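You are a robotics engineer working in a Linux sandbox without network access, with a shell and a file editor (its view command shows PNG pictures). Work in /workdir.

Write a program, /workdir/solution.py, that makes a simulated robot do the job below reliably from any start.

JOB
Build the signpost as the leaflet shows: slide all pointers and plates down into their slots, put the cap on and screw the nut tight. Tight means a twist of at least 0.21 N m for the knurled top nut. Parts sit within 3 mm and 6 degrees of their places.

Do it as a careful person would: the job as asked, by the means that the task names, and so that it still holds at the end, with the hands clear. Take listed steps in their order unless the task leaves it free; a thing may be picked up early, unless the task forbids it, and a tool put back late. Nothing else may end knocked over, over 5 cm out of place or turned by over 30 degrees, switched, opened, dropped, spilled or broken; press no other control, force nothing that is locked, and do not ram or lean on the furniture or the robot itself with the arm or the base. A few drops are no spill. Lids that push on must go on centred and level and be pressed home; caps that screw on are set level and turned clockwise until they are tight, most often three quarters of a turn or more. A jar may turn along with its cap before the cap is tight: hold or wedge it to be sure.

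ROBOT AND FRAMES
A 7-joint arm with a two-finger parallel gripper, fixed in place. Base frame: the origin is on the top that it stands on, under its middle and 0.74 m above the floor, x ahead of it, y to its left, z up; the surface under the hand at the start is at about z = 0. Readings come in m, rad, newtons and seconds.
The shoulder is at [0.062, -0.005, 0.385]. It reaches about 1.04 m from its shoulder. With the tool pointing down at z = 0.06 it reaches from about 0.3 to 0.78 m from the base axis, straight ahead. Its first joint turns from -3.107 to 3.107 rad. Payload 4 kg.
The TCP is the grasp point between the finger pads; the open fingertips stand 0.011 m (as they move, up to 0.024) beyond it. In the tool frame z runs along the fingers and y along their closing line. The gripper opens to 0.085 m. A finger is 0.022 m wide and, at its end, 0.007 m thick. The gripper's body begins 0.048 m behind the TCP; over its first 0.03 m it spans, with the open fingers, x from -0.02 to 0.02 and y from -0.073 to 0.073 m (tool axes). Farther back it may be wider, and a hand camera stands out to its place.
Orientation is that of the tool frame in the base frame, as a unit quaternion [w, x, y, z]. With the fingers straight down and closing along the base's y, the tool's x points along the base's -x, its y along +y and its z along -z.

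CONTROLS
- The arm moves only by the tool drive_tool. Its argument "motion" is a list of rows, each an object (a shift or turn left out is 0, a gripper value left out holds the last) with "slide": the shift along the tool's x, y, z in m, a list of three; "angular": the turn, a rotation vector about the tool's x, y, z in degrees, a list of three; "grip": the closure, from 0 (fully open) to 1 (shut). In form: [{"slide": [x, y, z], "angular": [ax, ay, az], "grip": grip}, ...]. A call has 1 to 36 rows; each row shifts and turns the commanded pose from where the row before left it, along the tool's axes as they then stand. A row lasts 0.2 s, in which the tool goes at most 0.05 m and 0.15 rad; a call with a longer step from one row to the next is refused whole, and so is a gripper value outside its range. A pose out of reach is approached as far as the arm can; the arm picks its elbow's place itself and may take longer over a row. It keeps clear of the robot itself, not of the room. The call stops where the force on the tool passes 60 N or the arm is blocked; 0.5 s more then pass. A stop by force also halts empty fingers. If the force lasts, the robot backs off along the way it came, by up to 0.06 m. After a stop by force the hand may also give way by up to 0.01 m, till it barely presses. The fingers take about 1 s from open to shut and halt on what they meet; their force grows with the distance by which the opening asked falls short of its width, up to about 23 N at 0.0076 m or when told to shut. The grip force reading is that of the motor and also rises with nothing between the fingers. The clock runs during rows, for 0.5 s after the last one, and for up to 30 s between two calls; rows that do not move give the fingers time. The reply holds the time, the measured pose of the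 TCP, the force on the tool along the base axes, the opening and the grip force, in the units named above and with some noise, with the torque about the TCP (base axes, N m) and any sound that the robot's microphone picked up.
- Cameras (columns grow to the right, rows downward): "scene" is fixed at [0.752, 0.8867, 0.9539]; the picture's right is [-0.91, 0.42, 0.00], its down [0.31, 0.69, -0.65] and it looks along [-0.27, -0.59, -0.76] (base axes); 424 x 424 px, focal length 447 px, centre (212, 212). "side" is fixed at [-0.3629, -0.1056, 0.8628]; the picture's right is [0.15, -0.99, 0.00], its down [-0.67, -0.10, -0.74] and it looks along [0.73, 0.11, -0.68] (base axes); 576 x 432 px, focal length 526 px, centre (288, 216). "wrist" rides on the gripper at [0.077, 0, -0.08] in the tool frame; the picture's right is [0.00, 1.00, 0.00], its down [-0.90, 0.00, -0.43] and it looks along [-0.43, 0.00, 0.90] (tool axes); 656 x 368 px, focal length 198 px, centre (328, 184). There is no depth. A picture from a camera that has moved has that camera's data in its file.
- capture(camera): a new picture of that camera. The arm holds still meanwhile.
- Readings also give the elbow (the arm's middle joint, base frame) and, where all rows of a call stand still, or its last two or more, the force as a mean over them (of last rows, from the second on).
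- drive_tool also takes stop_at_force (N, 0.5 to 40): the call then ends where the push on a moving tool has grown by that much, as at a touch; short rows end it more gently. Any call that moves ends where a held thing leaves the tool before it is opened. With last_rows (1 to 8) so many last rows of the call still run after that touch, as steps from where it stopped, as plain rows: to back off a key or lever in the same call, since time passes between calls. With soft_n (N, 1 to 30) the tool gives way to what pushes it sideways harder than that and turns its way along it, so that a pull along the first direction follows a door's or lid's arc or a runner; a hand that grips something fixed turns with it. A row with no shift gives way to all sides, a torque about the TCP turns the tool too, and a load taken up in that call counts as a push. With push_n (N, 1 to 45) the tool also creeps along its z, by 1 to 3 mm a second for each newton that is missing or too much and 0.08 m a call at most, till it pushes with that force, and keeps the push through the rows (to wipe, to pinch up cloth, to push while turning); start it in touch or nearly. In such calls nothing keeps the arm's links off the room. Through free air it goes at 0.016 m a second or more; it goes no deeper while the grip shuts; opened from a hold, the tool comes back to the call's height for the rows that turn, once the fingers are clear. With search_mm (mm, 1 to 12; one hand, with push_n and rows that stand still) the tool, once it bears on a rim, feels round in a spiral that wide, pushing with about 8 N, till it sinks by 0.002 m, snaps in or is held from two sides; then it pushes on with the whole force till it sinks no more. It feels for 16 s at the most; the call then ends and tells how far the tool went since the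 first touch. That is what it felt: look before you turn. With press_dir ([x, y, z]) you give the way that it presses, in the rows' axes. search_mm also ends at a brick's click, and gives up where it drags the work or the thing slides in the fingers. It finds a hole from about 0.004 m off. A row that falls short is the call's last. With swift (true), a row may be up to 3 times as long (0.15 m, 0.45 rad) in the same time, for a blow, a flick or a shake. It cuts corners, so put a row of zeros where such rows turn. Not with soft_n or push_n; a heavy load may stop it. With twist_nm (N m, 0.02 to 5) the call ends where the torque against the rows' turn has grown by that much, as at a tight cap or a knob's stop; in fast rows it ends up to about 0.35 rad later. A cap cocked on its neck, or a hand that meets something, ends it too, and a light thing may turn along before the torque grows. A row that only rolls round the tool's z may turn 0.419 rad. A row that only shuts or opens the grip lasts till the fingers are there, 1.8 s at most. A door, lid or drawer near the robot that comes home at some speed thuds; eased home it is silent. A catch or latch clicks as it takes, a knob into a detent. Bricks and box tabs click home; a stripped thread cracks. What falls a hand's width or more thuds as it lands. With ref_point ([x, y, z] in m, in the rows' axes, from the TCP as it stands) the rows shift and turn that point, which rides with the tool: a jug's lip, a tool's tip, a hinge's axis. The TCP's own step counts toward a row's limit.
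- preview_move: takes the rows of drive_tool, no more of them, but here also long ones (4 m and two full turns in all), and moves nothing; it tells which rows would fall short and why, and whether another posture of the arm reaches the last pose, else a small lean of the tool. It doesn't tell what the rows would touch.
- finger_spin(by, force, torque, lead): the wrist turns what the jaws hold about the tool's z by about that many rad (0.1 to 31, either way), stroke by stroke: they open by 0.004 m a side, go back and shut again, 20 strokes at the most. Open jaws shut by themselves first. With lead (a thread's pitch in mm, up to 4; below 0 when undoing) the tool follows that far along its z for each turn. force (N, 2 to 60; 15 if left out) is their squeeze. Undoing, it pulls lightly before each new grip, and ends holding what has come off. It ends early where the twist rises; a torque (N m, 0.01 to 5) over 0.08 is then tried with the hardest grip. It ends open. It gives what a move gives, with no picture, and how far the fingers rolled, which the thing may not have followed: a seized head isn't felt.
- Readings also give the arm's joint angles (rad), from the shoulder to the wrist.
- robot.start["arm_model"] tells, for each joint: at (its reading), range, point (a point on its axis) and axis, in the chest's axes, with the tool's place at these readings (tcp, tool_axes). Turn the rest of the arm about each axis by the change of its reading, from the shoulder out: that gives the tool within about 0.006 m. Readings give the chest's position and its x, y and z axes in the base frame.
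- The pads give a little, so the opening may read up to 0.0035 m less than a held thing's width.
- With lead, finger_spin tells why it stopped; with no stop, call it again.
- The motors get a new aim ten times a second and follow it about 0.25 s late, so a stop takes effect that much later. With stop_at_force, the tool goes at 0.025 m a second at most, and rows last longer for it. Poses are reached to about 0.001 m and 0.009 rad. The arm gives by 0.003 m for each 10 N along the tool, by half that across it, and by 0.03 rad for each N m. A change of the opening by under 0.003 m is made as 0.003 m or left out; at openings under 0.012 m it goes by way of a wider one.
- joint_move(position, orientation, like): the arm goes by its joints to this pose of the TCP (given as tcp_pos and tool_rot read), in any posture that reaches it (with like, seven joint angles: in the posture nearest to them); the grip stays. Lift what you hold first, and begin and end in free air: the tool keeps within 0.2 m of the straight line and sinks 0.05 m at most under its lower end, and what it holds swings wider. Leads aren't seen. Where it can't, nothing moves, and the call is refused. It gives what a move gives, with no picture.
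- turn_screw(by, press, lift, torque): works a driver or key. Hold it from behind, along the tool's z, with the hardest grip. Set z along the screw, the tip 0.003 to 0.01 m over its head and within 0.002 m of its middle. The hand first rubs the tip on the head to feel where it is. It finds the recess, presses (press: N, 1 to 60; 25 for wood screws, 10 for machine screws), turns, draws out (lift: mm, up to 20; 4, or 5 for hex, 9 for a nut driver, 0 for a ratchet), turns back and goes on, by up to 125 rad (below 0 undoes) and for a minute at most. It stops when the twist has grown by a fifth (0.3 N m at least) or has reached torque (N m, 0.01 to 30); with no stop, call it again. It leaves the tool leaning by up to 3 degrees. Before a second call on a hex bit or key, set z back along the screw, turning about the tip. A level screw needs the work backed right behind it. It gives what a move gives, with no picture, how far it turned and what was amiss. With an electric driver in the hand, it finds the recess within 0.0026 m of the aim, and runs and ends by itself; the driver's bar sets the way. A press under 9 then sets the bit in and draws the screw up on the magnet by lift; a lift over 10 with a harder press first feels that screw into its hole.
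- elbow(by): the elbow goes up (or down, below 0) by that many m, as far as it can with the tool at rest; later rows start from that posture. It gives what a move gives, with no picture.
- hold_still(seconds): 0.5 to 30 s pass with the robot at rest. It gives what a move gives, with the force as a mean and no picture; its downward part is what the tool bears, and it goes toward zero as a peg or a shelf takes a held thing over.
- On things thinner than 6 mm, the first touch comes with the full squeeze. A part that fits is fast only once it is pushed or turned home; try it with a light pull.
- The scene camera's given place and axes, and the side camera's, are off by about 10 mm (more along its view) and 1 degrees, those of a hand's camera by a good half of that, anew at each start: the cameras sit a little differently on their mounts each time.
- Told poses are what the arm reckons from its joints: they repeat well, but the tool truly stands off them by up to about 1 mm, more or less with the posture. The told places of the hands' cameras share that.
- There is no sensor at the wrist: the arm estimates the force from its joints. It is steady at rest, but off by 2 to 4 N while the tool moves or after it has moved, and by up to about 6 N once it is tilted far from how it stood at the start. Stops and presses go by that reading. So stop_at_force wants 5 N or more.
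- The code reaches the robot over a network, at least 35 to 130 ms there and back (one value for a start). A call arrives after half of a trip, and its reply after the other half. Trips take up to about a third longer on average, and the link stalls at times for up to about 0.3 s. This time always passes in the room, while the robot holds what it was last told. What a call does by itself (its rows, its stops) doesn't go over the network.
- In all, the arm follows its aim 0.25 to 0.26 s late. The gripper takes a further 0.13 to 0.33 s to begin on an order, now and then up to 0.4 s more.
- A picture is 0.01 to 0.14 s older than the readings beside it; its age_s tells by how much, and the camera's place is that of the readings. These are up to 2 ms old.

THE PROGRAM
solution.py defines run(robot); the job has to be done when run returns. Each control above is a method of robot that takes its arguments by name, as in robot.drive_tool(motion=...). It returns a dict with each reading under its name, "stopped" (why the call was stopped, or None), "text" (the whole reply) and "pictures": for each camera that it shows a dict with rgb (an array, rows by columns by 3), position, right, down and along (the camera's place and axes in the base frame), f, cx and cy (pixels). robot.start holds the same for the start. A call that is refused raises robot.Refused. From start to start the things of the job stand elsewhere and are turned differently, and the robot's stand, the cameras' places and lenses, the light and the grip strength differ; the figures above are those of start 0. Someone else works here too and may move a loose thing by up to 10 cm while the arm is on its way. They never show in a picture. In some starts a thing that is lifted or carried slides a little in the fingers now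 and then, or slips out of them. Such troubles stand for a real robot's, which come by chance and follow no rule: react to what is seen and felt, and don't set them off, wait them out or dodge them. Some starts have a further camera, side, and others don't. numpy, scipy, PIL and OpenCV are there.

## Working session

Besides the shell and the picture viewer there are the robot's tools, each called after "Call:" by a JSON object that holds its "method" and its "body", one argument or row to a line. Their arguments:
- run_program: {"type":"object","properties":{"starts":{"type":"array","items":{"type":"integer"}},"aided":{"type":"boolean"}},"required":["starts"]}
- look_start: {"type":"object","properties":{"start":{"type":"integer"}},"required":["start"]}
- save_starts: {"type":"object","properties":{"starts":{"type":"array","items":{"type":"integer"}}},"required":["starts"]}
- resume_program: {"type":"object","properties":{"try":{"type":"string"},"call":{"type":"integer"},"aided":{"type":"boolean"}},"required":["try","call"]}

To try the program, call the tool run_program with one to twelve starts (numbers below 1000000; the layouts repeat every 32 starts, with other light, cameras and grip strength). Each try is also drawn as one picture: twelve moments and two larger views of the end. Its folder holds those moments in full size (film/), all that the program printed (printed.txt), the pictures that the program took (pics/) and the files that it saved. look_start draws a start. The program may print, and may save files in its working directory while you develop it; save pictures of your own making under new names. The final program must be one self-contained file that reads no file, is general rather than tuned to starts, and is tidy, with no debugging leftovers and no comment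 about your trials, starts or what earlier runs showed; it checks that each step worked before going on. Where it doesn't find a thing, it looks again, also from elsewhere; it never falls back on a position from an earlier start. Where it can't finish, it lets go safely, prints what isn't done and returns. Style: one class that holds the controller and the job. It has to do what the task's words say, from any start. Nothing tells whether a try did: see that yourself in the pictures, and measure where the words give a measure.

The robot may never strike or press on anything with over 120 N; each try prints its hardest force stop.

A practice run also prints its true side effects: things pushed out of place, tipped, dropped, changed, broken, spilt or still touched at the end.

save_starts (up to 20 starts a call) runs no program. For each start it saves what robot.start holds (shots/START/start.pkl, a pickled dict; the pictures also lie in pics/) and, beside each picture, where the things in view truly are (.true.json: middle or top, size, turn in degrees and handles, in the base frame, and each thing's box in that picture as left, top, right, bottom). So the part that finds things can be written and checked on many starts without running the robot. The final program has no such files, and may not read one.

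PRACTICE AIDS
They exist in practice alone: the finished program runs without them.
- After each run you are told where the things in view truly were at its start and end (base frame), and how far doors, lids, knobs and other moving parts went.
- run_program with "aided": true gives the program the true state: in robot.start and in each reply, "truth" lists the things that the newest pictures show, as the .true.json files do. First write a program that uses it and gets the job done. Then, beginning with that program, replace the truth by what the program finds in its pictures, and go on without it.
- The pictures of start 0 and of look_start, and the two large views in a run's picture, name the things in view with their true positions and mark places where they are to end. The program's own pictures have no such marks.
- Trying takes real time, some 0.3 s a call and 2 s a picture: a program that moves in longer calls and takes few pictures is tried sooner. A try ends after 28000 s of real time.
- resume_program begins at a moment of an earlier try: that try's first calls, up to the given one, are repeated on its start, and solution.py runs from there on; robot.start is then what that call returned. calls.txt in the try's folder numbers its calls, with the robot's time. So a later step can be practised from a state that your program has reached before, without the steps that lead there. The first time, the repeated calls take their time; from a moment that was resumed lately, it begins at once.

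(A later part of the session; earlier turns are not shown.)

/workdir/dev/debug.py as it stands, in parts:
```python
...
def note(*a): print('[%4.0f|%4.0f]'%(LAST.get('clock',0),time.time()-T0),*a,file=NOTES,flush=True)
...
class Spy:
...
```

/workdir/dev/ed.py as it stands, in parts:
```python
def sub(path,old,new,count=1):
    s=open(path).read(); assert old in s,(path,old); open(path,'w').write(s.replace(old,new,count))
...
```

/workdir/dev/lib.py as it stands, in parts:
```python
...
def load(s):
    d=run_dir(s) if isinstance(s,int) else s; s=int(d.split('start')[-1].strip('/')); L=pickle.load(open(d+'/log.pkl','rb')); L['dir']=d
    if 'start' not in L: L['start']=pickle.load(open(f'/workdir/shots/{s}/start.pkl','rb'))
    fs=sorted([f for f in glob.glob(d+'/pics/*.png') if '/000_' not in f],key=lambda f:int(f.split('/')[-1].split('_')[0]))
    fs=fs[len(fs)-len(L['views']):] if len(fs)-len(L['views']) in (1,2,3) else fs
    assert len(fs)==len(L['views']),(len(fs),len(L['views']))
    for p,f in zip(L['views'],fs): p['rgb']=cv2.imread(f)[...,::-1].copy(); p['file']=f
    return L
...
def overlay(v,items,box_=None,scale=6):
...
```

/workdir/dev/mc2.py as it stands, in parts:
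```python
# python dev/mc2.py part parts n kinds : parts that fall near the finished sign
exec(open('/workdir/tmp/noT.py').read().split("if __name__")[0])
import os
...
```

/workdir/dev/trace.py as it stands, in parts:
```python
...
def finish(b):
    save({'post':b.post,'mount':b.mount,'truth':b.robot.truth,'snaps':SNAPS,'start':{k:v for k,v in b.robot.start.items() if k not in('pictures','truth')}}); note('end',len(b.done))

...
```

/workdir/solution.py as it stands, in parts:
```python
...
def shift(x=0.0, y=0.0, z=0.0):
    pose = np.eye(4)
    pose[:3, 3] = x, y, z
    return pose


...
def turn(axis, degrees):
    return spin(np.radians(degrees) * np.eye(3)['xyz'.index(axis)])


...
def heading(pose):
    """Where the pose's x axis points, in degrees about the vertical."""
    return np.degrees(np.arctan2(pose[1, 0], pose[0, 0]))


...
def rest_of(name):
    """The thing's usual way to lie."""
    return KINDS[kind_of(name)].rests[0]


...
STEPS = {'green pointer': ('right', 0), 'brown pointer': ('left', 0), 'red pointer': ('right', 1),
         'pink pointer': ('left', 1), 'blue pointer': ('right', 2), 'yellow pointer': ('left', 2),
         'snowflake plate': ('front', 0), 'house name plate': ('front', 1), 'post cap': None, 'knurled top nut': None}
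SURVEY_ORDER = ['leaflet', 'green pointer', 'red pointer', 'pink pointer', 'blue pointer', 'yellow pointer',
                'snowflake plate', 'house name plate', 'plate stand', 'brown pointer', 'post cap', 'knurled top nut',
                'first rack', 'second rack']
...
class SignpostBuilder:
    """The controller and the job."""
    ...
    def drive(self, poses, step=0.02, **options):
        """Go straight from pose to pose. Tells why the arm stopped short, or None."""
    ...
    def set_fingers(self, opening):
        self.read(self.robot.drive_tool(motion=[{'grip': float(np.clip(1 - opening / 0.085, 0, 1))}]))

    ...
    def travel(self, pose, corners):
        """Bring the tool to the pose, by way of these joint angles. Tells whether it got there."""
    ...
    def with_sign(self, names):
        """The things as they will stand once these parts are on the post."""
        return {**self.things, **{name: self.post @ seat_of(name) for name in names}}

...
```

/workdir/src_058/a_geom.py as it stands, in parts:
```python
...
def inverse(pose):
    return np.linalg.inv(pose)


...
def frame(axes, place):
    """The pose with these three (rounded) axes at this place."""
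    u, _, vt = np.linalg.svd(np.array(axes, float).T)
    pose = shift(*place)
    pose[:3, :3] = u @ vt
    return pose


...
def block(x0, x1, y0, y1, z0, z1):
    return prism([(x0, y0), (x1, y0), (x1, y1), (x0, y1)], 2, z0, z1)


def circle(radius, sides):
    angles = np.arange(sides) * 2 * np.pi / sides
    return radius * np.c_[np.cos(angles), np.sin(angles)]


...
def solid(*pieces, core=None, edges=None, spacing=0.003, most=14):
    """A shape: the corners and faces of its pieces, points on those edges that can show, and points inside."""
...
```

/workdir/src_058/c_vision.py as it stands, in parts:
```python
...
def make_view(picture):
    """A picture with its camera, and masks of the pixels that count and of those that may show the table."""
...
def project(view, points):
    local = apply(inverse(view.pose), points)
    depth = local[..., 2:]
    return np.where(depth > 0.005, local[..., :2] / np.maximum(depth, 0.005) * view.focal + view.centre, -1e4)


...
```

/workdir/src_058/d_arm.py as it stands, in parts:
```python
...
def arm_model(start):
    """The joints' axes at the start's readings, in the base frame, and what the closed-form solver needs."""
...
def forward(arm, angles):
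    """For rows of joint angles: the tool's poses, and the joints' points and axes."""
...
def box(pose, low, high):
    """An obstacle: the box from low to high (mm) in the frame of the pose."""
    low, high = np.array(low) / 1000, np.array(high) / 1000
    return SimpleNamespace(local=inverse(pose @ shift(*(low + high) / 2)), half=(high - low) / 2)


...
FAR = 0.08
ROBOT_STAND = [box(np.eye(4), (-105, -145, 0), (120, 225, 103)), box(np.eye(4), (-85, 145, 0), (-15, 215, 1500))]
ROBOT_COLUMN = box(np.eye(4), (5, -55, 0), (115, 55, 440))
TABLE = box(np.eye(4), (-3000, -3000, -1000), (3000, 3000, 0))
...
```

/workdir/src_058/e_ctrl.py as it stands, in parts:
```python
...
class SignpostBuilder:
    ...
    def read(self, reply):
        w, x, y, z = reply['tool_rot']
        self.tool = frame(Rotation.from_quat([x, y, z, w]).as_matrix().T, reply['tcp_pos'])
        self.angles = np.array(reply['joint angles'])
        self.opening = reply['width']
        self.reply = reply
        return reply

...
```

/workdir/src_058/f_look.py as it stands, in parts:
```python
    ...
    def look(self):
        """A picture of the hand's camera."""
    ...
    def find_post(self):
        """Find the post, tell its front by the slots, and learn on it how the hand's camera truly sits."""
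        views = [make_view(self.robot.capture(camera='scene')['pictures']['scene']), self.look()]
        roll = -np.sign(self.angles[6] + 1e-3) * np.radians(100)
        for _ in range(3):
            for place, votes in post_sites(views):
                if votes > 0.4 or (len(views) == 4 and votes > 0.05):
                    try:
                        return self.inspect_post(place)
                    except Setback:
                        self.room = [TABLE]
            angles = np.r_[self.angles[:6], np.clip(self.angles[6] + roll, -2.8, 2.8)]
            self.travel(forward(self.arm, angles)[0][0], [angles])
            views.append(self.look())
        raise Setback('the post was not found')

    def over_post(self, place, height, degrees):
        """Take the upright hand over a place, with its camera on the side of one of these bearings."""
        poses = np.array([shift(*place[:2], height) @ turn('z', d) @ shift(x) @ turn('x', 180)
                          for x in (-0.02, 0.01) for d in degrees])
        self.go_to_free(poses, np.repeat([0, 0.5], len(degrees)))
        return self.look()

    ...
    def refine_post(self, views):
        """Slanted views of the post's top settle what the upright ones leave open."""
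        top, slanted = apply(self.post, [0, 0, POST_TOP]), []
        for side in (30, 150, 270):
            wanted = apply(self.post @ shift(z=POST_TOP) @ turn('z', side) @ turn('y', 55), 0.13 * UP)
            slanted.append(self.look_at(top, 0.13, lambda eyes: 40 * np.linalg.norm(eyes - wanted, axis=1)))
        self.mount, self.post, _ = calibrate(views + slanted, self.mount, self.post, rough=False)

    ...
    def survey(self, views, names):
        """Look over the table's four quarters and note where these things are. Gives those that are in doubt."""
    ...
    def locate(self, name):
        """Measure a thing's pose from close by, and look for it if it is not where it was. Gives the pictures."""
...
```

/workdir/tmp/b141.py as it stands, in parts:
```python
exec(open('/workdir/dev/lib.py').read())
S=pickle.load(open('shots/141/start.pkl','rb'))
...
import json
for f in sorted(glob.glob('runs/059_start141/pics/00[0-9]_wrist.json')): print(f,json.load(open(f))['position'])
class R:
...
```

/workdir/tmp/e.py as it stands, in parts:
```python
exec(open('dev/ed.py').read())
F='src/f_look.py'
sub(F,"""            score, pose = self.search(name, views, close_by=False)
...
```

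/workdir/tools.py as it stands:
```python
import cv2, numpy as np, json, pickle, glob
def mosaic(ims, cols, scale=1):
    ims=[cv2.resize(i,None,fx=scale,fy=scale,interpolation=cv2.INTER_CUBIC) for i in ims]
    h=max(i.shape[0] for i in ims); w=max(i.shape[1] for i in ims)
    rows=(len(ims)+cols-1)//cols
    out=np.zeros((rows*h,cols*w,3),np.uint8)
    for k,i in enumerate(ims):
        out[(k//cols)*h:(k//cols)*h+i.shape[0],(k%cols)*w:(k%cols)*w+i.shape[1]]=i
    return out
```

View /workdir/v.png

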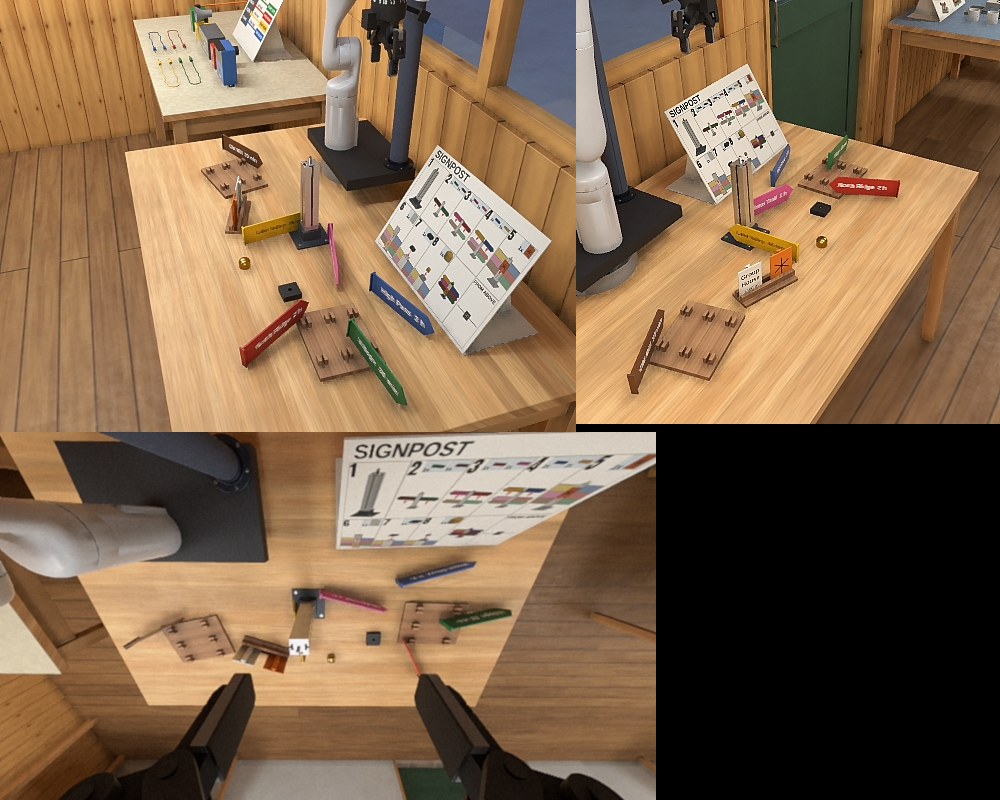

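```bash
cd /workdir && cat > tmp/mast.py <<'E'
exec(open('/workdir/dev/lib.py').read())
import json
P=np.array([[0.03,0.18,0.9]])
out=[]
for f in glob.glob('runs/0[2-5]*/pics/*_wrist.json')+glob.glob('runs/*/pics/000_s*.json')+glob.glob('shots/*/pics/000_s*e.json'):
    if 'true' in f: continue
    j=json.load(open(f)); d=P[0]-j['position']; z=d@j['along']
    if z<0.1: continue
    u=d@j['right']/z*j['f']; v=d@j['down']/z*j['f']
    m=min(j['cx']-abs(u),j['cy']-abs(v))
    if m>0: out.append((round(m),f,round(u+j['cx']),round(v+j['cy']),round(z,2)))
out.sort(reverse=True); print(len(out)); print(*out[:12],sep='\n')
ims=[]
for m,f,u,v,z in out[:6]:
    im=cv2.imread(f.replace('.json','.png')); cv2.circle(im,(u,v),3,(0,0,255),-1); ims.append(im)
if ims: cv2.imwrite('v.png',mosaic(ims,2))
zs=[pickle.load(open(f,'rb'))['tcp_pos'] for f in glob.glob('shots/*/start.pkl')]
print(np.array(zs).min(0),np.array(zs).max(0))
E
python tmp/mast.py
```

```text
6
(21, 'runs/033_start64/pics/000_side.json', 184, 21, np.float64(1.08))
(12, 'shots/7/pics/000_side.json', 153, 12, np.float64(2.06))
(12, 'runs/021_start7/pics/000_side.json', 153, 12, np.float64(2.06))
(12, 'runs/015_start7/pics/000_side.json', 153, 12, np.float64(2.06))
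(12, 'runs/007_start7/pics/000_side.json', 153, 12, np.float64(2.06))
(10, 'runs/034_start107/pics/000_side.json', 165, 10, np.float64(2.12))
[ 0.0792 -0.3505  0.4066] [0.5254 0.4532 0.5168]
```

```bash
cd /workdir && python - <<'E'
import cv2,numpy as np
ims=[]
for f,u,s in (('runs/033_start64/pics/000_side.png',184,3),('shots/7/pics/000_side.png',153,5),('runs/034_start107/pics/000_side.png',165,5)):
    im=cv2.imread(f); h=600//s//2
    x0=max(0,u-h*2//3-10); ims.append(cv2.resize(im[:2*h,x0:x0+420//s],(420,600),interpolation=cv2.INTER_CUBIC))
cv2.imwrite('v.png',np.hstack(ims))
E
```

```text
(no output)
```

View /workdir/v.png

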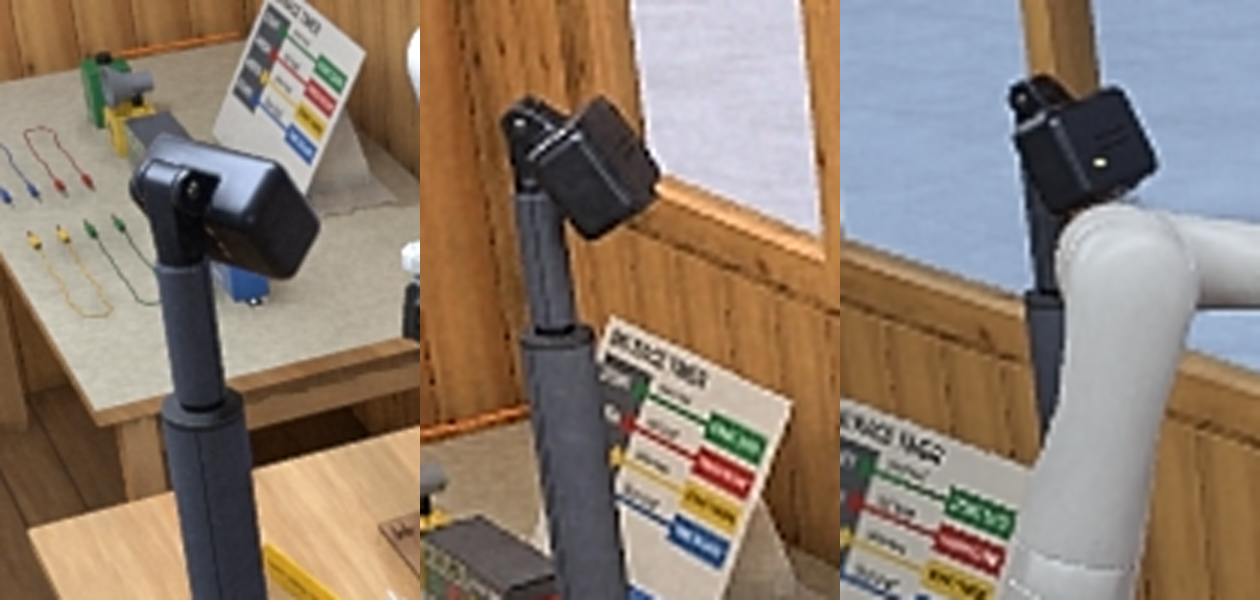

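```bash
cd /workdir && cat > tmp/mast2.py <<'E'
exec(open('/workdir/dev/lib.py').read())
import json
ims=[]
B=solid(block(-85,65,125,235,745,890),spacing=0.003,most=40)
for f,u,s in (('runs/033_start64/pics/000_side.png',184,3),('shots/7/pics/000_side.png',153,5),('runs/034_start107/pics/000_side.png',165,5)):
    p=json.load(open(f.replace('.png','.json'))); p['rgb']=cv2.imread(f)[...,::-1]; v=make_view(p); print(p['position'])
    h=600//s//2; x0=max(0,u-h*2//3-10)
    ims.append(overlay(v,[(B,np.eye(4))],(x0,0,x0+420//s,2*h),s))
cv2.imwrite('v.png',np.hstack(ims))
E
python tmp/mast2.py
```

```text
[-0.9206, -0.3352, 1.3086]
[-0.9595, -1.7583, 1.3748]
[1.824, -1.147, 1.3815]
```

View /workdir/v.png

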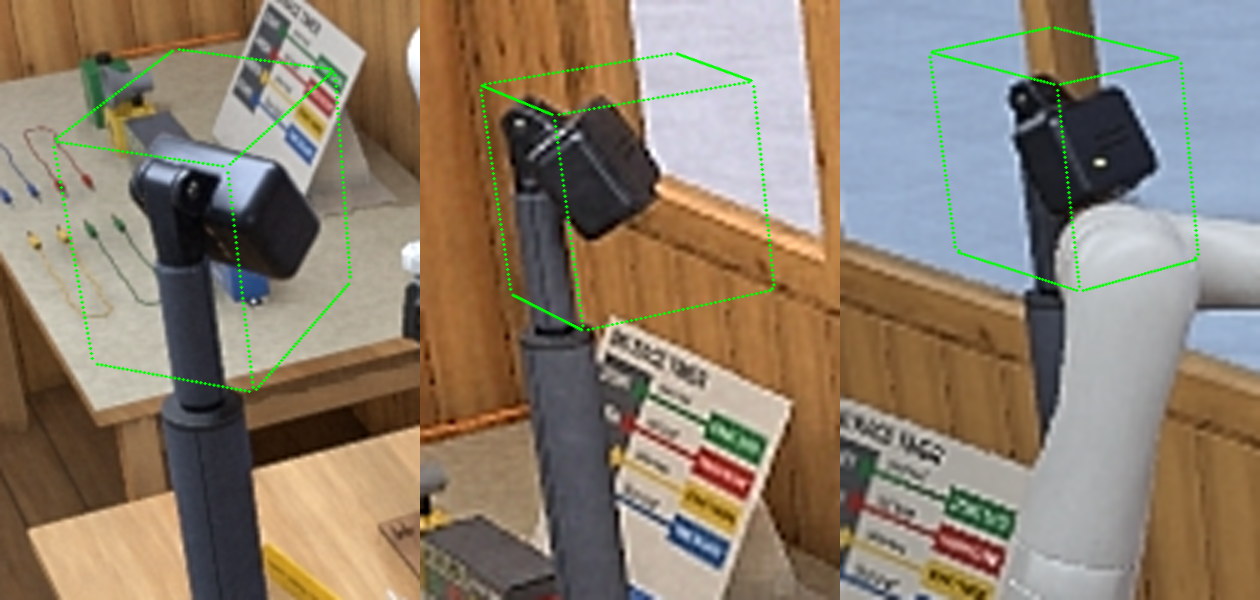

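```bash
cd /workdir && awk '$2>500 && $2<1010{printf "%s:%s:%s ", $1,int($2),substr($4,1,1); n++; if(n%20==0)print ""}' runs/059_start134/calls.txt; cat > tmp/seq.py <<'E'
import sys,glob,cv2,numpy as np
sys.path.insert(0,'/workdir')
from tools import mosaic
def pics(run):
    calls=[l.split() for l in open(f'/workdir/runs/{run}/calls.txt')]
    caps=[int(c[0]) for c in calls if c[3]=='capture']
    fs=sorted([f for f in glob.glob(f'/workdir/runs/{run}/pics/*.png') if '/000_' not in f],key=lambda f:int(f.split('/')[-1].split('_')[0]))
    assert len(fs)==len(caps),(len(fs),len(caps))
    return dict(zip(caps,fs))
if __name__=='__main__':
    P=pics(sys.argv[1]); ims=[]
    for n in map(int,sys.argv[2].split(',')):
        n=min(P,key=lambda k:abs(k-n)); im=cv2.imread(P[n]); cv2.putText(im,str(n),(5,30),0,1,(0,0,255),2); ims.append(im)
    cv2.imwrite('/workdir/v.png',mosaic(ims,int(sys.argv[3]),float(sys.argv[4])))
E
python - <<'E'
import cv2,numpy as np
a=cv2.imread('/workdir/runs/059_start134/film/03_578s.png');b=cv2.imread('/workdir/runs/059_start134/film/04_998s.png')
cv2.imwrite('/workdir/v.png',np.hstack([a,b]))
print(a.shape)
E
```

```text
219:500:c 220:501:d 221:503:d 222:505:d 223:508:d 224:512:j 225:517:j 226:523:j 227:528:j 228:529:j 229:529:c 230:530:d 231:531:c 232:532:d 233:532:c 234:533:d 235:536:d 236:539:d 237:540:d 238:542:d 
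239:546:j 240:546:c 241:549:j 242:552:j 243:554:j 244:554:c 245:558:d 246:577:j 247:581:j 248:583:j 249:584:j 250:586:j 251:586:c 252:587:d 253:590:d 254:591:d 255:593:d 256:597:j 257:603:j 258:608:j 
259:611:j 260:611:c 261:612:d 262:612:c 263:613:d 264:613:c 265:614:d 266:618:d 267:620:d 268:621:d 269:623:d 270:625:j 271:629:j 272:629:c 273:632:j 274:636:j 275:636:c 276:642:j 277:645:j 278:647:j 
279:648:j 280:649:c 281:652:j 282:652:c 283:654:j 284:657:j 285:657:c 286:659:j 287:659:c 288:670:j 289:672:j 290:672:c 291:676:j 292:679:j 293:682:j 294:682:c 295:690:j 296:693:j 297:697:j 298:698:j 
299:698:c 300:701:j 301:701:c 302:707:j 303:709:j 304:711:j 305:711:c 306:714:j 307:715:c 308:717:j 309:720:j 310:720:c 311:722:j 312:722:c 313:738:j 314:741:j 315:749:j 316:752:j 317:752:c 318:755:j 
319:755:c 320:760:j 321:763:j 322:765:j 323:765:c 324:767:j 325:767:c 326:770:j 327:773:j 328:773:c 329:775:j 330:775:c 331:791:j 332:791:c 333:797:j 334:802:j 335:805:j 336:805:c 337:814:j 338:818:j 
339:819:j 340:819:c 341:823:j 342:824:j 343:824:c 344:831:j 345:834:j 346:836:j 347:838:j 348:838:c 349:841:j 350:841:c 351:844:j 352:847:j 353:847:c 354:849:j 355:849:c 356:861:d 357:872:j 358:872:c 
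359:875:j 360:875:c 361:878:j 362:881:j 363:881:c 364:883:j 365:884:c 366:891:j 367:893:j 368:893:c 369:897:j 370:901:j 371:902:j 372:902:c 373:910:j 374:913:j 375:916:j 376:916:c 377:918:j 378:918:c 
379:920:j 380:923:j 381:923:c 382:925:j 383:925:c 384:938:j 385:938:c 386:941:j 387:943:j 388:944:c 389:951:j 390:954:j 391:954:c 392:957:j 393:957:c 394:959:j 395:962:j 396:962:c 397:965:j 398:965:c 
399:979:j 400:983:j 401:983:c 402:985:j 403:987:j 404:990:j 405:990:c 406:997:j 407:1000:j 408:1001:c 409:1004:j 410:1004:c 411:1006:j 412:1009:j 413:1009:c (400, 640, 3)
```

View /workdir/v.png

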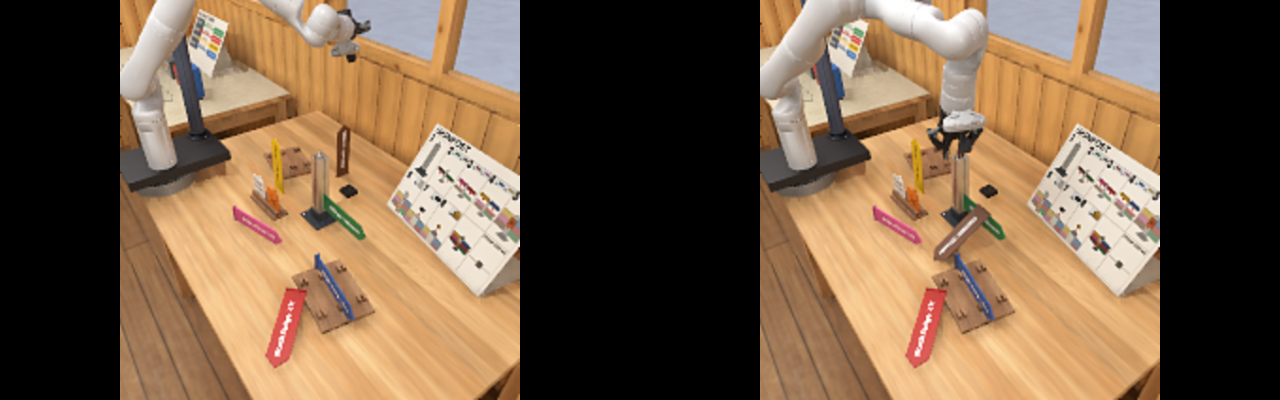

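```bash
cd /workdir && python tmp/seq.py 059_start134 251,260,264,272,275,280 2 1
```

```text
(no output)
```

View /workdir/v.png

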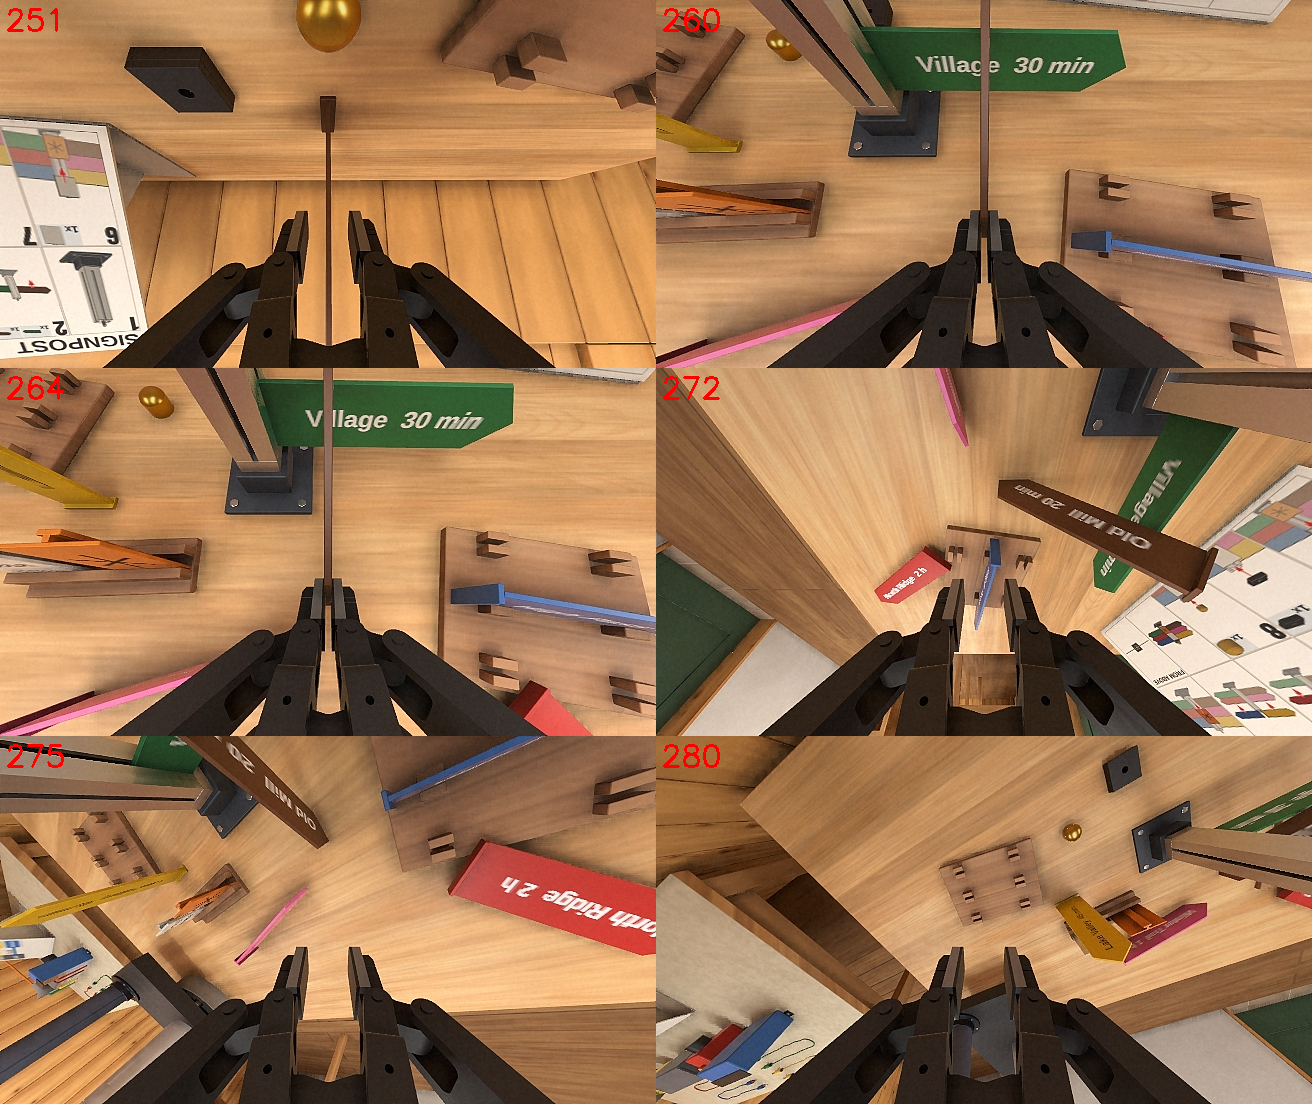

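```bash
cd /workdir && cat > tmp/b134.py <<'E'
exec(open('/workdir/dev/lib.py').read())
sys.path.insert(0,'/workdir/tmp'); from seq import pics
P=pics('059_start134')
NOM=frame([[0,1,0],[-.903,0,-.4297],[-.4297,0,.903]],[.077,0,-.08])
for n in (219,229,231,240,244,251,260,262,264,272,275):
    j=json.load(open(P[n].replace('.png','.json'))); C=frame([j['right'],j['down'],j['along']],j['position']); T=C@inverse(NOM)
    print(n,'tcp',T[:3,3].round(3),'z',T[:3,2].round(2),'x',T[:3,0].round(2))
E
python tmp/b134.py; python tmp/seq.py 059_start134 219,229,240,244 2 1
```

```text
219 tcp [0.042 0.335 0.076] z [ 0.23  0.07 -0.97] x [ 0.2  -0.98 -0.02]
229 tcp [0.331 0.541 0.159] z [1. 0. 0.] x [-0.    0.01  1.  ]
231 tcp [0.331 0.506 0.182] z [1. 0. 0.] x [-0.    0.01  1.  ]
240 tcp [0.228 0.541 0.207] z [ 0.55 -0.   -0.83] x [0.83 0.   0.55]
244 tcp [0.386 0.527 0.257] z [-0.47  0.17 -0.87] x [ 0.82 -0.3  -0.5 ]
251 tcp [0.349 0.484 0.12 ] z [-0.    0.77 -0.64] x [-0.   -0.64 -0.77]
260 tcp [0.598 0.2   0.091] z [ 0.    0.65 -0.76] x [0.   0.76 0.65]
262 tcp [0.632 0.211 0.107] z [ 0.    0.64 -0.77] x [-0.    0.77  0.64]
264 tcp [0.563 0.189 0.09 ] z [ 0.    0.64 -0.77] x [-0.    0.77  0.64]
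272 tcp [0.594 0.188 0.188] z [ 0.29 -0.   -0.96] x [-0.96 -0.   -0.29]
275 tcp [0.631 0.131 0.175] z [-0.35  0.12 -0.93] x [ 0.51  0.86 -0.08]
```

View /workdir/v.png

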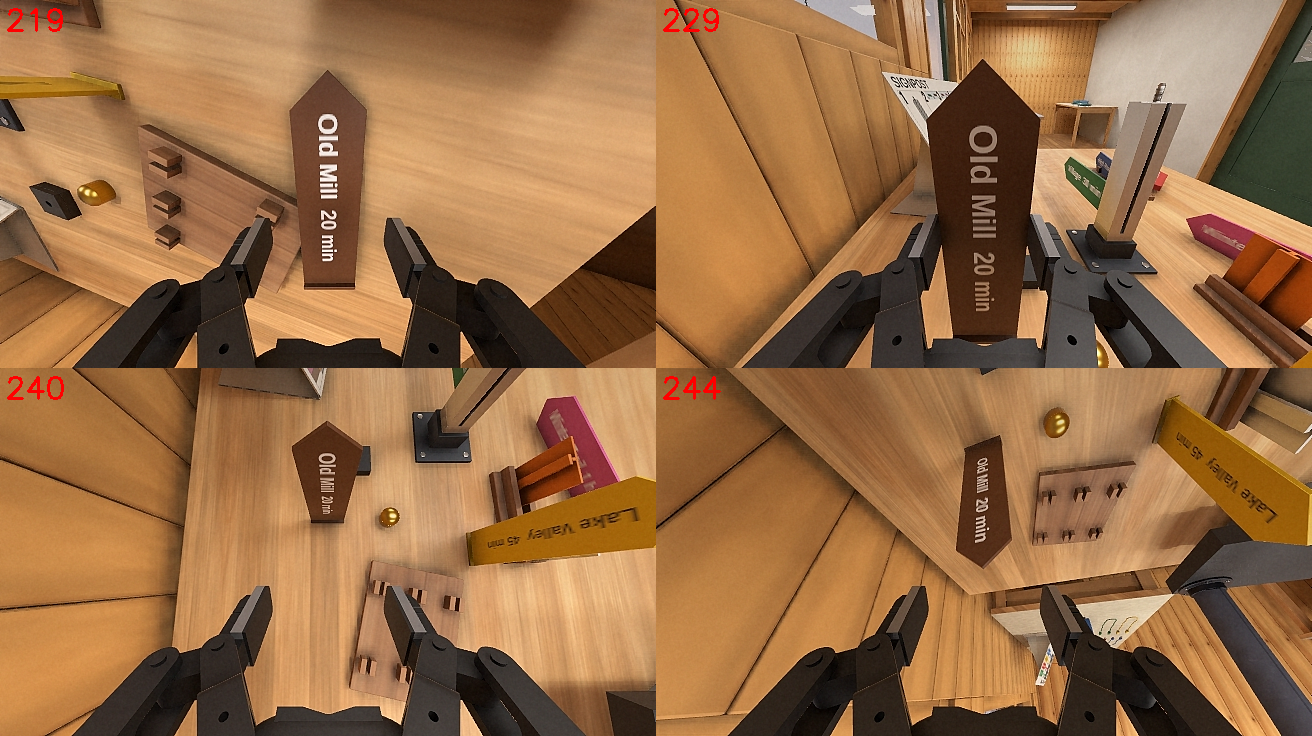

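```bash
cd /workdir && awk '$2>680 && $2<1000{printf "%s:%s:%s ", $1,int($2),substr($4,1,1); n++; if(n%20==0)print ""}' runs/059_start140/calls.txt; cat > tmp/near.py <<'E'
exec(open('/workdir/dev/lib.py').read())
sys.path.insert(0,'/workdir/tmp'); from seq import pics
run=sys.argv[1]; c=np.array(eval(sys.argv[2])); a,b=int(sys.argv[3]),int(sys.argv[4]); P=pics(run); ims=[]
for n,f in P.items():
    if not a<=n<=b: continue
    j=json.load(open(f.replace('.png','.json'))); j['rgb']=cv2.imread(f)[...,::-1]; v=make_view(j); d=np.linalg.norm(v.pose[:3,3]-c)
    u=project(v,c).astype(int)
    if d<.36 and 0<u[0]<656 and 0<u[1]<368:
        u=np.clip(u,110,[546,258]); im=cv2.resize(cv2.imread(f)[u[1]-110:u[1]+110,u[0]-110:u[0]+110],(330,330)); cv2.putText(im,str(n),(5,25),0,.8,(0,0,255),2); ims.append(im)
cv2.imwrite('/workdir/v.png',mosaic(ims[:12],4))
E
python tmp/near.py 059_start140 0.249,0.073,0.097 345 520
```

```text
355:683:d 356:686:j 357:688:j 358:690:j 359:690:c 360:692:d 361:694:d 362:696:d 363:698:d 364:705:j 365:710:j 366:715:j 367:717:j 368:719:j 369:719:c 370:720:d 371:720:c 372:722:d 373:722:c 374:723:d 
375:725:j 376:727:j 377:730:j 378:732:j 379:732:c 380:734:d 381:734:c 382:735:d 383:735:c 384:736:d 385:737:d 386:737:d 387:740:d 388:742:d 389:744:d 390:748:j 391:749:j 392:749:c 393:752:j 394:754:j 
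395:754:c 396:758:j 397:761:j 398:765:j 399:767:j 400:767:c 401:768:d 402:771:j 403:774:j 404:777:j 405:779:j 406:780:d 407:781:d 408:788:j 409:788:c 410:792:j 411:792:c 412:796:j 413:799:j 414:799:c 
415:800:d 416:805:j 417:807:j 418:807:c 419:810:j 420:810:c 421:813:j 422:815:j 423:815:c 424:817:j 425:819:j 426:822:j 427:824:j 428:827:j 429:829:j 430:832:j 431:832:c 432:839:j 433:842:j 434:845:j 
435:846:j 436:847:c 437:848:j 438:854:j 439:854:c 440:857:j 441:857:c 442:860:j 443:860:c 444:862:j 445:865:j 446:865:c 447:868:j 448:870:j 449:872:j 450:874:j 451:877:j 452:878:j 453:880:j 454:882:j 
455:886:j 456:886:c 457:892:j 458:892:c 459:896:j 460:896:c 461:922:d 462:924:j 463:926:d 464:934:d 465:938:d 466:939:d 467:941:d 468:946:d 469:948:j 470:948:c 471:953:j 472:957:j 473:957:c 474:960:j 
475:963:j 476:963:c 477:965:j 478:965:c 479:968:j 480:970:j 481:970:c 482:973:j 483:973:c 484:979:j 485:981:j 486:985:j 487:985:c 488:989:j 489:993:j 490:998:j 
```

View /workdir/v.png

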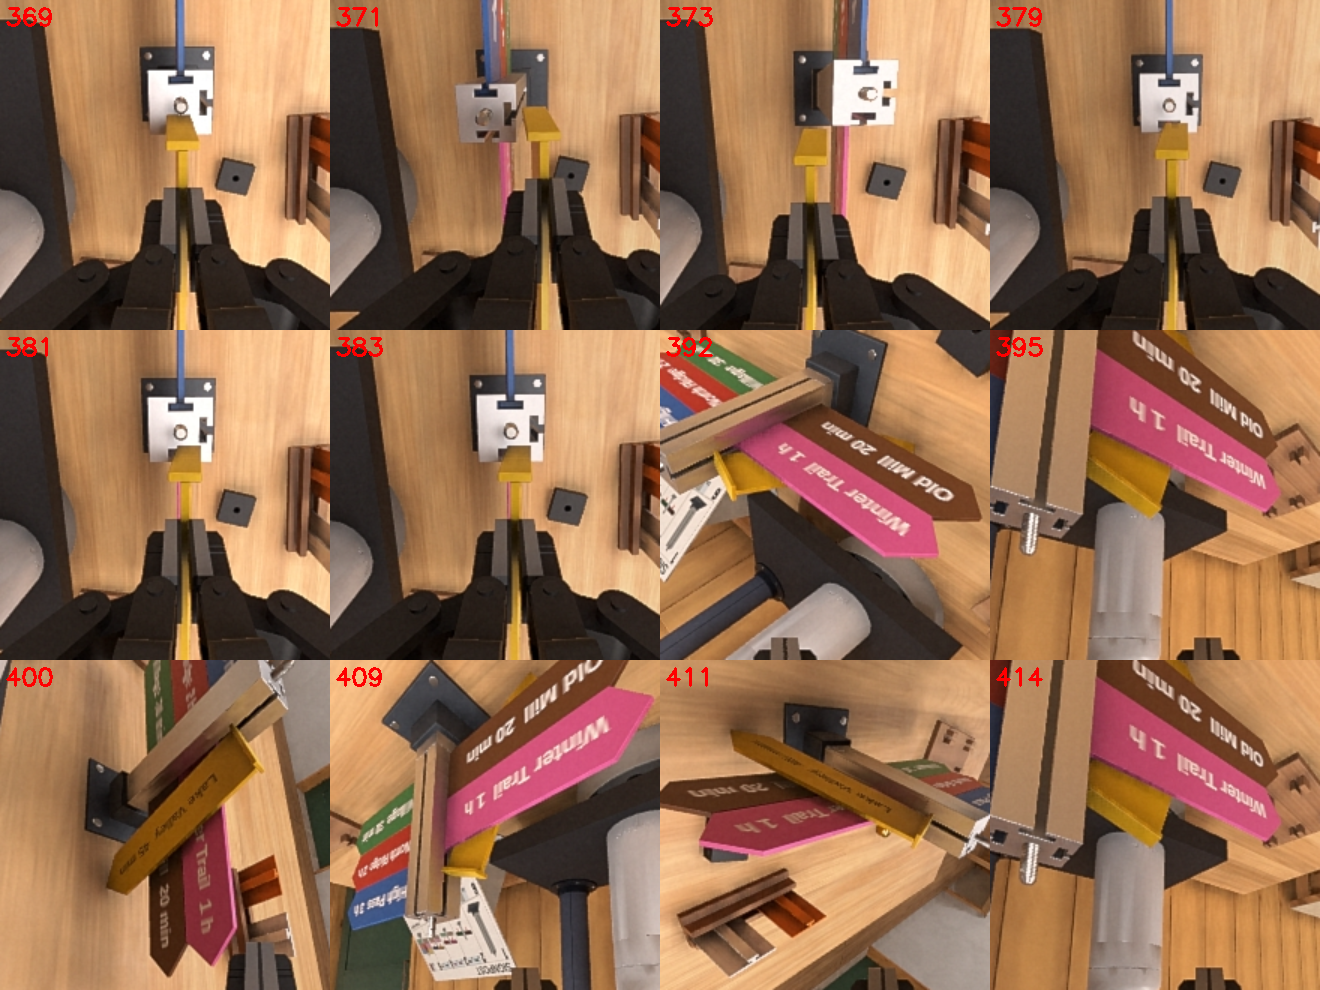

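```bash
cd /workdir && python - <<'E'
exec(open('dev/ed.py').read())
sub('src/d_arm.py',"""ROBOT_STAND = [box(np.eye(4), (-105, -145, 0), (120, 225, 103)), box(np.eye(4), (-85, 145, 0), (-15, 215, 1500))]
""","""ROBOT_STAND = [box(np.eye(4), (-105, -145, 0), (120, 225, 103)), box(np.eye(4), (-85, 145, 0), (-15, 215, 900)),
               box(np.eye(4), (-85, 125, 775), (50, 235, 900))]         # its plate, its mast and the mast's head
""")
sub('src/f_look.py',"""        roll = -np.sign(self.angles[6] + 1e-3) * np.radians(100)
""","""        here, roll = self.tool[:3, 3], np.sign(self.angles[6] + 1e-3) * np.array([100, 120, 80])
""")
sub('src/f_look.py',"""            angles = np.r_[self.angles[:6], np.clip(self.angles[6] + roll, -2.8, 2.8)]
            self.travel(forward(self.arm, angles)[0][0], [angles])
            views.append(self.look())
""","""            views.append(self.over_post(here, 0.42, heading(self.aim) + roll))
""")
E
cat > dev/mkres2.py <<'E'
import sys,pickle,base64,glob
S=pickle.load(open(f'/workdir/shots/{sys.argv[1]}/start.pkl','rb')); S={k:v for k,v in S.items() if k not in('pictures','truth')}
src=''.join(open(f).read() for f in sorted(glob.glob('/workdir/src/*.py')))+open('/workdir/dev/debug.py').read()+open('/workdir/dev/trace.py').read()
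src+='\nimport base64\nSTART=pickle.loads(base64.b64decode(%r))\n'%base64.b64encode(pickle.dumps(S))
src+='''
def resumed(robot,count):
    robot.start={**START,**robot.start}
    b=SignpostBuilder(Spy(robot)); b.drive([shift(z=max(0,.3-b.tool[2,3]))@b.aim],stop_at_force=15); b.set_fingers(.06)
    b.room=[TABLE]
    views=b.find_post(); b.done=list(STEPS)[:count]; b.things=b.with_sign(b.done)
    b.survey(views,[n for n in SURVEY_ORDER if n not in b.done]); b.refine_post(views); b.things=b.with_sign(b.done)
    return b
'''
open('/workdir/solution.py','w').write(src+open(sys.argv[2]).read())
E
cat > tmp/r2.py <<'E'
def run(robot):
    b=resumed(robot,COUNT)
    try:
        name=list(STEPS)[COUNT]
        c=np.array(WHERE); vs=[]
        b.things[name]=shift(*c[:2])@turn('z',YAW)@rest_of(name).pose
        for k in range(2):
            with suppress(Setback): b.locate(name)
    except Exception: note(traceback.format_exc())
    finally: finish(b)
E
(echo "COUNT=1; WHERE=(.6,.2); YAW=-90"; cat tmp/r2.py) > tmp/r3.py; python dev/mkres2.py 134 tmp/r3.py
python - <<'E'
exec(open('/workdir/dev/lib.py').read())
# sign of roll vs. joint 7
S=pickle.load(open('/workdir/shots/141/start.pkl','rb')); arm=arm_model(S); a=np.array(S['joint angles'])
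print(heading(forward(arm,a)[0][0]),heading(forward(arm,a-[0,0,0,0,0,0,.5])[0][0]))
E
```

```text
179.96388232319757 151.31607760130538
```

Call:
{"method": "resume_program", "body": {
  "try": "059_start134",
  "call": 269,
  "aided": true
}}

```text
start 134: the program ran to its end; ended at 1266 s after 243 calls; force stops 0; side effects: none; picture: runs/061_start134/film.png
truly, at the start (base frame, m): yellow pointer middle [0.556, 0.419, 0.005], turned -7.0 degrees; pink pointer middle [0.454, 0.142, 0.028], turned 16.0 degrees; brown pointer middle [0.057, 0.352, 0.011], turned -78.0 degrees; blue pointer middle [0.782, 0.185, 0.04], turned -10.0 degrees; red pointer middle [0.788, 0.04, 0.01], turned -46.0 degrees; green pointer middle [0.553, 0.275, 0.028], turned -151.0 degrees; snowflake plate middle [0.399, 0.234, 0.051], turned -88.0 degrees; house name plate middle [0.309, 0.231, 0.051], turned -88.0 degrees; post cap middle [0.751, 0.408, 0.008], turned 122.0 degrees; knurled top nut middle [0.406, 0.366, 0.013], turned 123.0 degrees
truly, at the end (base frame, m): yellow pointer middle [0.308, 0.431, 0.01], turned 95.0 degrees; pink pointer middle [0.454, 0.142, 0.028], turned 16.0 degrees; brown pointer middle [0.602, 0.275, 0.076], turned -92.0 degrees; blue pointer middle [0.782, 0.185, 0.04], turned -10.0 degrees; red pointer middle [0.788, 0.04, 0.01], turned -46.0 degrees; green pointer middle [0.614, 0.34, 0.076], turned 0.0 degrees; snowflake plate middle [0.399, 0.234, 0.051], turned -88.0 degrees; house name plate middle [0.309, 0.231, 0.051], turned -88.0 degrees; post cap middle [0.451, 0.491, 0.008], turned -180.0 degrees; knurled top nut middle [0.351, 0.441, 0.013], turned 140.0 degrees; pointer stand middle [0.77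, 0.187, 0.014], turned -10.0 degrees
```

```bash
cd /workdir && python - <<'E'
exec(open('dev/ed.py').read())
sub('src/f_look.py',"self.tool[:3, 3], np.sign(self.angles[6] + 1e-3)","self.tool[:3, 3], -np.sign(self.angles[6] + 1e-3)")
E
./nt.sh 061_start134 | head -30; (echo "COUNT=5; WHERE=(.25,.07); YAW=-90"; sed 's/range(2)/range(1)/' tmp/r2.py) > tmp/r3.py; python dev/mkres2.py 140 tmp/r3.py
```

```text
[ 663| 612] 16 post [0.4995 0.3406] 0.1 lens [-0.   0.5 -3.6  0.2  0.   0.1]
[ 667| 616] 18   explored 2
[ 680| 670] 26 survey | yello 0.24 d[-70 -26 -67] yaw107 tilt1/90 | brown 0.10 d[ 23  21 -35] yaw-17 tilt5/47
[ 727| 702] 35 post [0.4995 0.3406] -0.0 lens [ 0.   0.5 -2.9  0.2 -0.   0.2]
[ 752| 727] 46   explored 2
[ 758| 732] call 48 POSTURE [-0.11 -0.04 -0.35  2.05  0.63  0.67 -0.28] [ 0.02 -0.04 -0.22  2.06  0.64  0.67 -0.28]
[ 762| 736] call 50 POSTURE [ 1.1  -0.04  0.    2.16  0.02  1.09  0.29] [ 0.95 -0.04 -0.15  2.15  0.01  1.09  0.3 ]
[ 772| 753] 57 survey | brown 0.10 d[-22  28 -31] yaw13 tilt6/47
[ 800| 782] 66   explored 2
[ 808| 788] call 69 POSTURE [ 1.01 -0.01  0.    2.13  0.    1.09  0.04] [ 0.84 -0.01 -0.17  2.13 -0.    1.09  0.05]
[ 816| 807] 75 survey | brown 0.11 d[-558 -150  -64] yaw101 tilt91/47
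[ 845| 835] 84   explored 2
[ 863| 864] 94 survey | brown 0.09 d[-27  21 -42] yaw20 tilt2/47
[ 902| 902] 104   explored 3
[ 918| 926] 114 survey | brown 0.09 d[ 31  26 -40] yaw160 tilt2/47
[ 948| 955] 122   explored 2
[ 962| 978] 131 survey | brown 0.09 d[-592 -144  -68] yaw72 tilt82/47
[ 991|1009] 140   explored 2
[1005|1036] 148 survey | brown 0.10 d[-31  22 -38] yaw22 tilt2/47
[1035|1073] 159 survey | brown 0.10 d[-29  29 -48] yaw-165 tilt3/47
[1116|1162] 189 survey | brown 0.10 d[-533 -146  -60] yaw102 tilt88/47
[1154|1199] 201   explored 2
[1175|1228] 212 survey | brown 0.09 d[-30  19 -46] yaw22 tilt2/47
[1229|1287] 229   explored 3
[1237|1293] call 232 POSTURE [ 0.94  0.07  0.02  1.41 -0.03  1.84 -1.96] [ 0.82  0.08 -0.12  1.41 -0.03  1.83 -1.97]
[1239|1296] 234   explored 2
[1248|1303] call 236 POSTURE [ 0.05 -1.09  0.45  0.97  0.68  1.69 -2.25] [-0.37 -0.54  1.75  1.   -0.72  1.72 -1.41]
[1266|1330] 243 survey | brown 0.07 d[-25  22 -39] yaw20 tilt6/47
[1266|1330] end 1
```

Call:
{"method": "resume_program", "body": {
  "try": "059_start140",
  "call": 392,
  "aided": true
}}

```text
start 140: the program ran to its end; ended at 962 s after 79 calls; force stops 0; side effects: none; picture: runs/062_start140/film.png
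truly, at the start (base frame, m): yellow pointer middle [0.219, -0.232, 0.04], turned -97.0 degrees; pink pointer middle [0.434, -0.228, 0.028], turned -84.0 degrees; brown pointer middle [0.165, -0.225, 0.04], turned -97.0 degrees; blue pointer middle [0.473, 0.522, 0.005], turned 147.0 degrees; red pointer middle [0.234, 0.281, 0.028], turned -104.0 degrees; green pointer middle [0.486, 0.245, 0.028], turned -18.0 degrees; snowflake plate middle [0.439, 0.078, 0.051], turned 4.0 degrees; house name plate middle [0.446, -0.011, 0.051], turned 4.0 degrees; post cap middle [0.341, 0.023, 0.008], turned 76.0 degrees; knurled top nut middle [0.395, 0.342, 0.013], turned -31.0 degrees
truly, at the end (base frame, m): yellow pointer middle [0.249, 0.073, 0.097], turned -109.0 degrees; pink pointer middle [0.26, 0.036, 0.131], turned -90.0 degrees; brown pointer middle [0.26, 0.036, 0.076], turned -90.0 degrees; blue pointer middle [0.261, 0.264, 0.186], turned 90.0 degrees; red pointer middle [0.26, 0.264, 0.131], turned 90.0 degrees; green pointer middle [0.26, 0.264, 0.076], turned 90.0 degrees; snowflake plate middle [0.439, 0.078, 0.051], turned 4.0 degrees; house name plate middle [0.446, -0.011, 0.051], turned 4.0 degrees; post cap middle [0.341, 0.023, 0.008], turned 76.0 degrees; knurled top nut middle [0.395, 0.342, 0.013], turned -31.0 degrees; plate stand middle [0.443, 0.033, 0.013], turned 94.0 degrees; pointer stand middle [0.166, -0.213, 0.014], turned 83.0 degrees
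```

```bash
cd /workdir && (echo "COUNT=1; WHERE=(.4,-.05); YAW=0"; sed 's/range(2)/range(1)/' tmp/r2.py) > tmp/r3.py; python dev/mkres2.py 141 tmp/r3.py
```

```text
(no output)
```

Call:
{"method": "resume_program", "body": {
  "try": "059_start141",
  "call": 199,
  "aided": true
}}

```text
start 141: the program ran to its end; ended at 727 s after 114 calls; force stops 0; side effects: none; picture: runs/063_start141/film.png
truly, at the start (base frame, m): yellow pointer middle [0.335, 0.271, 0.032], turned -175.0 degrees; pink pointer middle [0.241, 0.434, 0.03], turned 75.0 degrees; brown pointer middle [0.336, -0.15, 0.04], turned 115.0 degrees; blue pointer middle [0.158, 0.646, 0.028], turned 107.0 degrees; red pointer middle [0.447, 0.638, 0.035], turned -150.0 degrees; green pointer middle [0.285, 0.794, 0.037], turned 100.0 degrees; snowflake plate middle [0.437, 0.196, 0.051], turned -20.0 degrees; house name plate middle [0.406, 0.112, 0.051], turned -20.0 degrees; post cap middle [0.377, 0.505, 0.008], turned -88.0 degrees; knurled top nut middle [0.456, 0.37, 0.013], turned 134.0 degrees
truly, at the end (base frame, m): yellow pointer middle [0.458, 0.3, 0.028], turned -180.0 degrees; pink pointer middle [0.56, 0.4, 0.103], turned -29.0 degrees; brown pointer middle [0.41, -0.027, 0.026], turned 165.0 degrees; blue pointer middle [0.158, 0.646, 0.028], turned 107.0 degrees; red pointer middle [0.447, 0.638, 0.035], turned -150.0 degrees; green pointer middle [0.26, 0.414, 0.076], turned 90.0 degrees; snowflake plate middle [0.437, 0.196, 0.051], turned -20.0 degrees; house name plate middle [0.406, 0.112, 0.051], turned -20.0 degrees; post cap middle [0.377, 0.505, 0.008], turned -88.0 degrees; knurled top nut middle [0.456, 0.37, 0.013], turned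 134.0 degrees; pointer stand middle [0.387, -0.059, 0.014], turned 102.0 degrees; plate stand middle [0.421, 0.154, 0.013], turned 70.0 degrees
```

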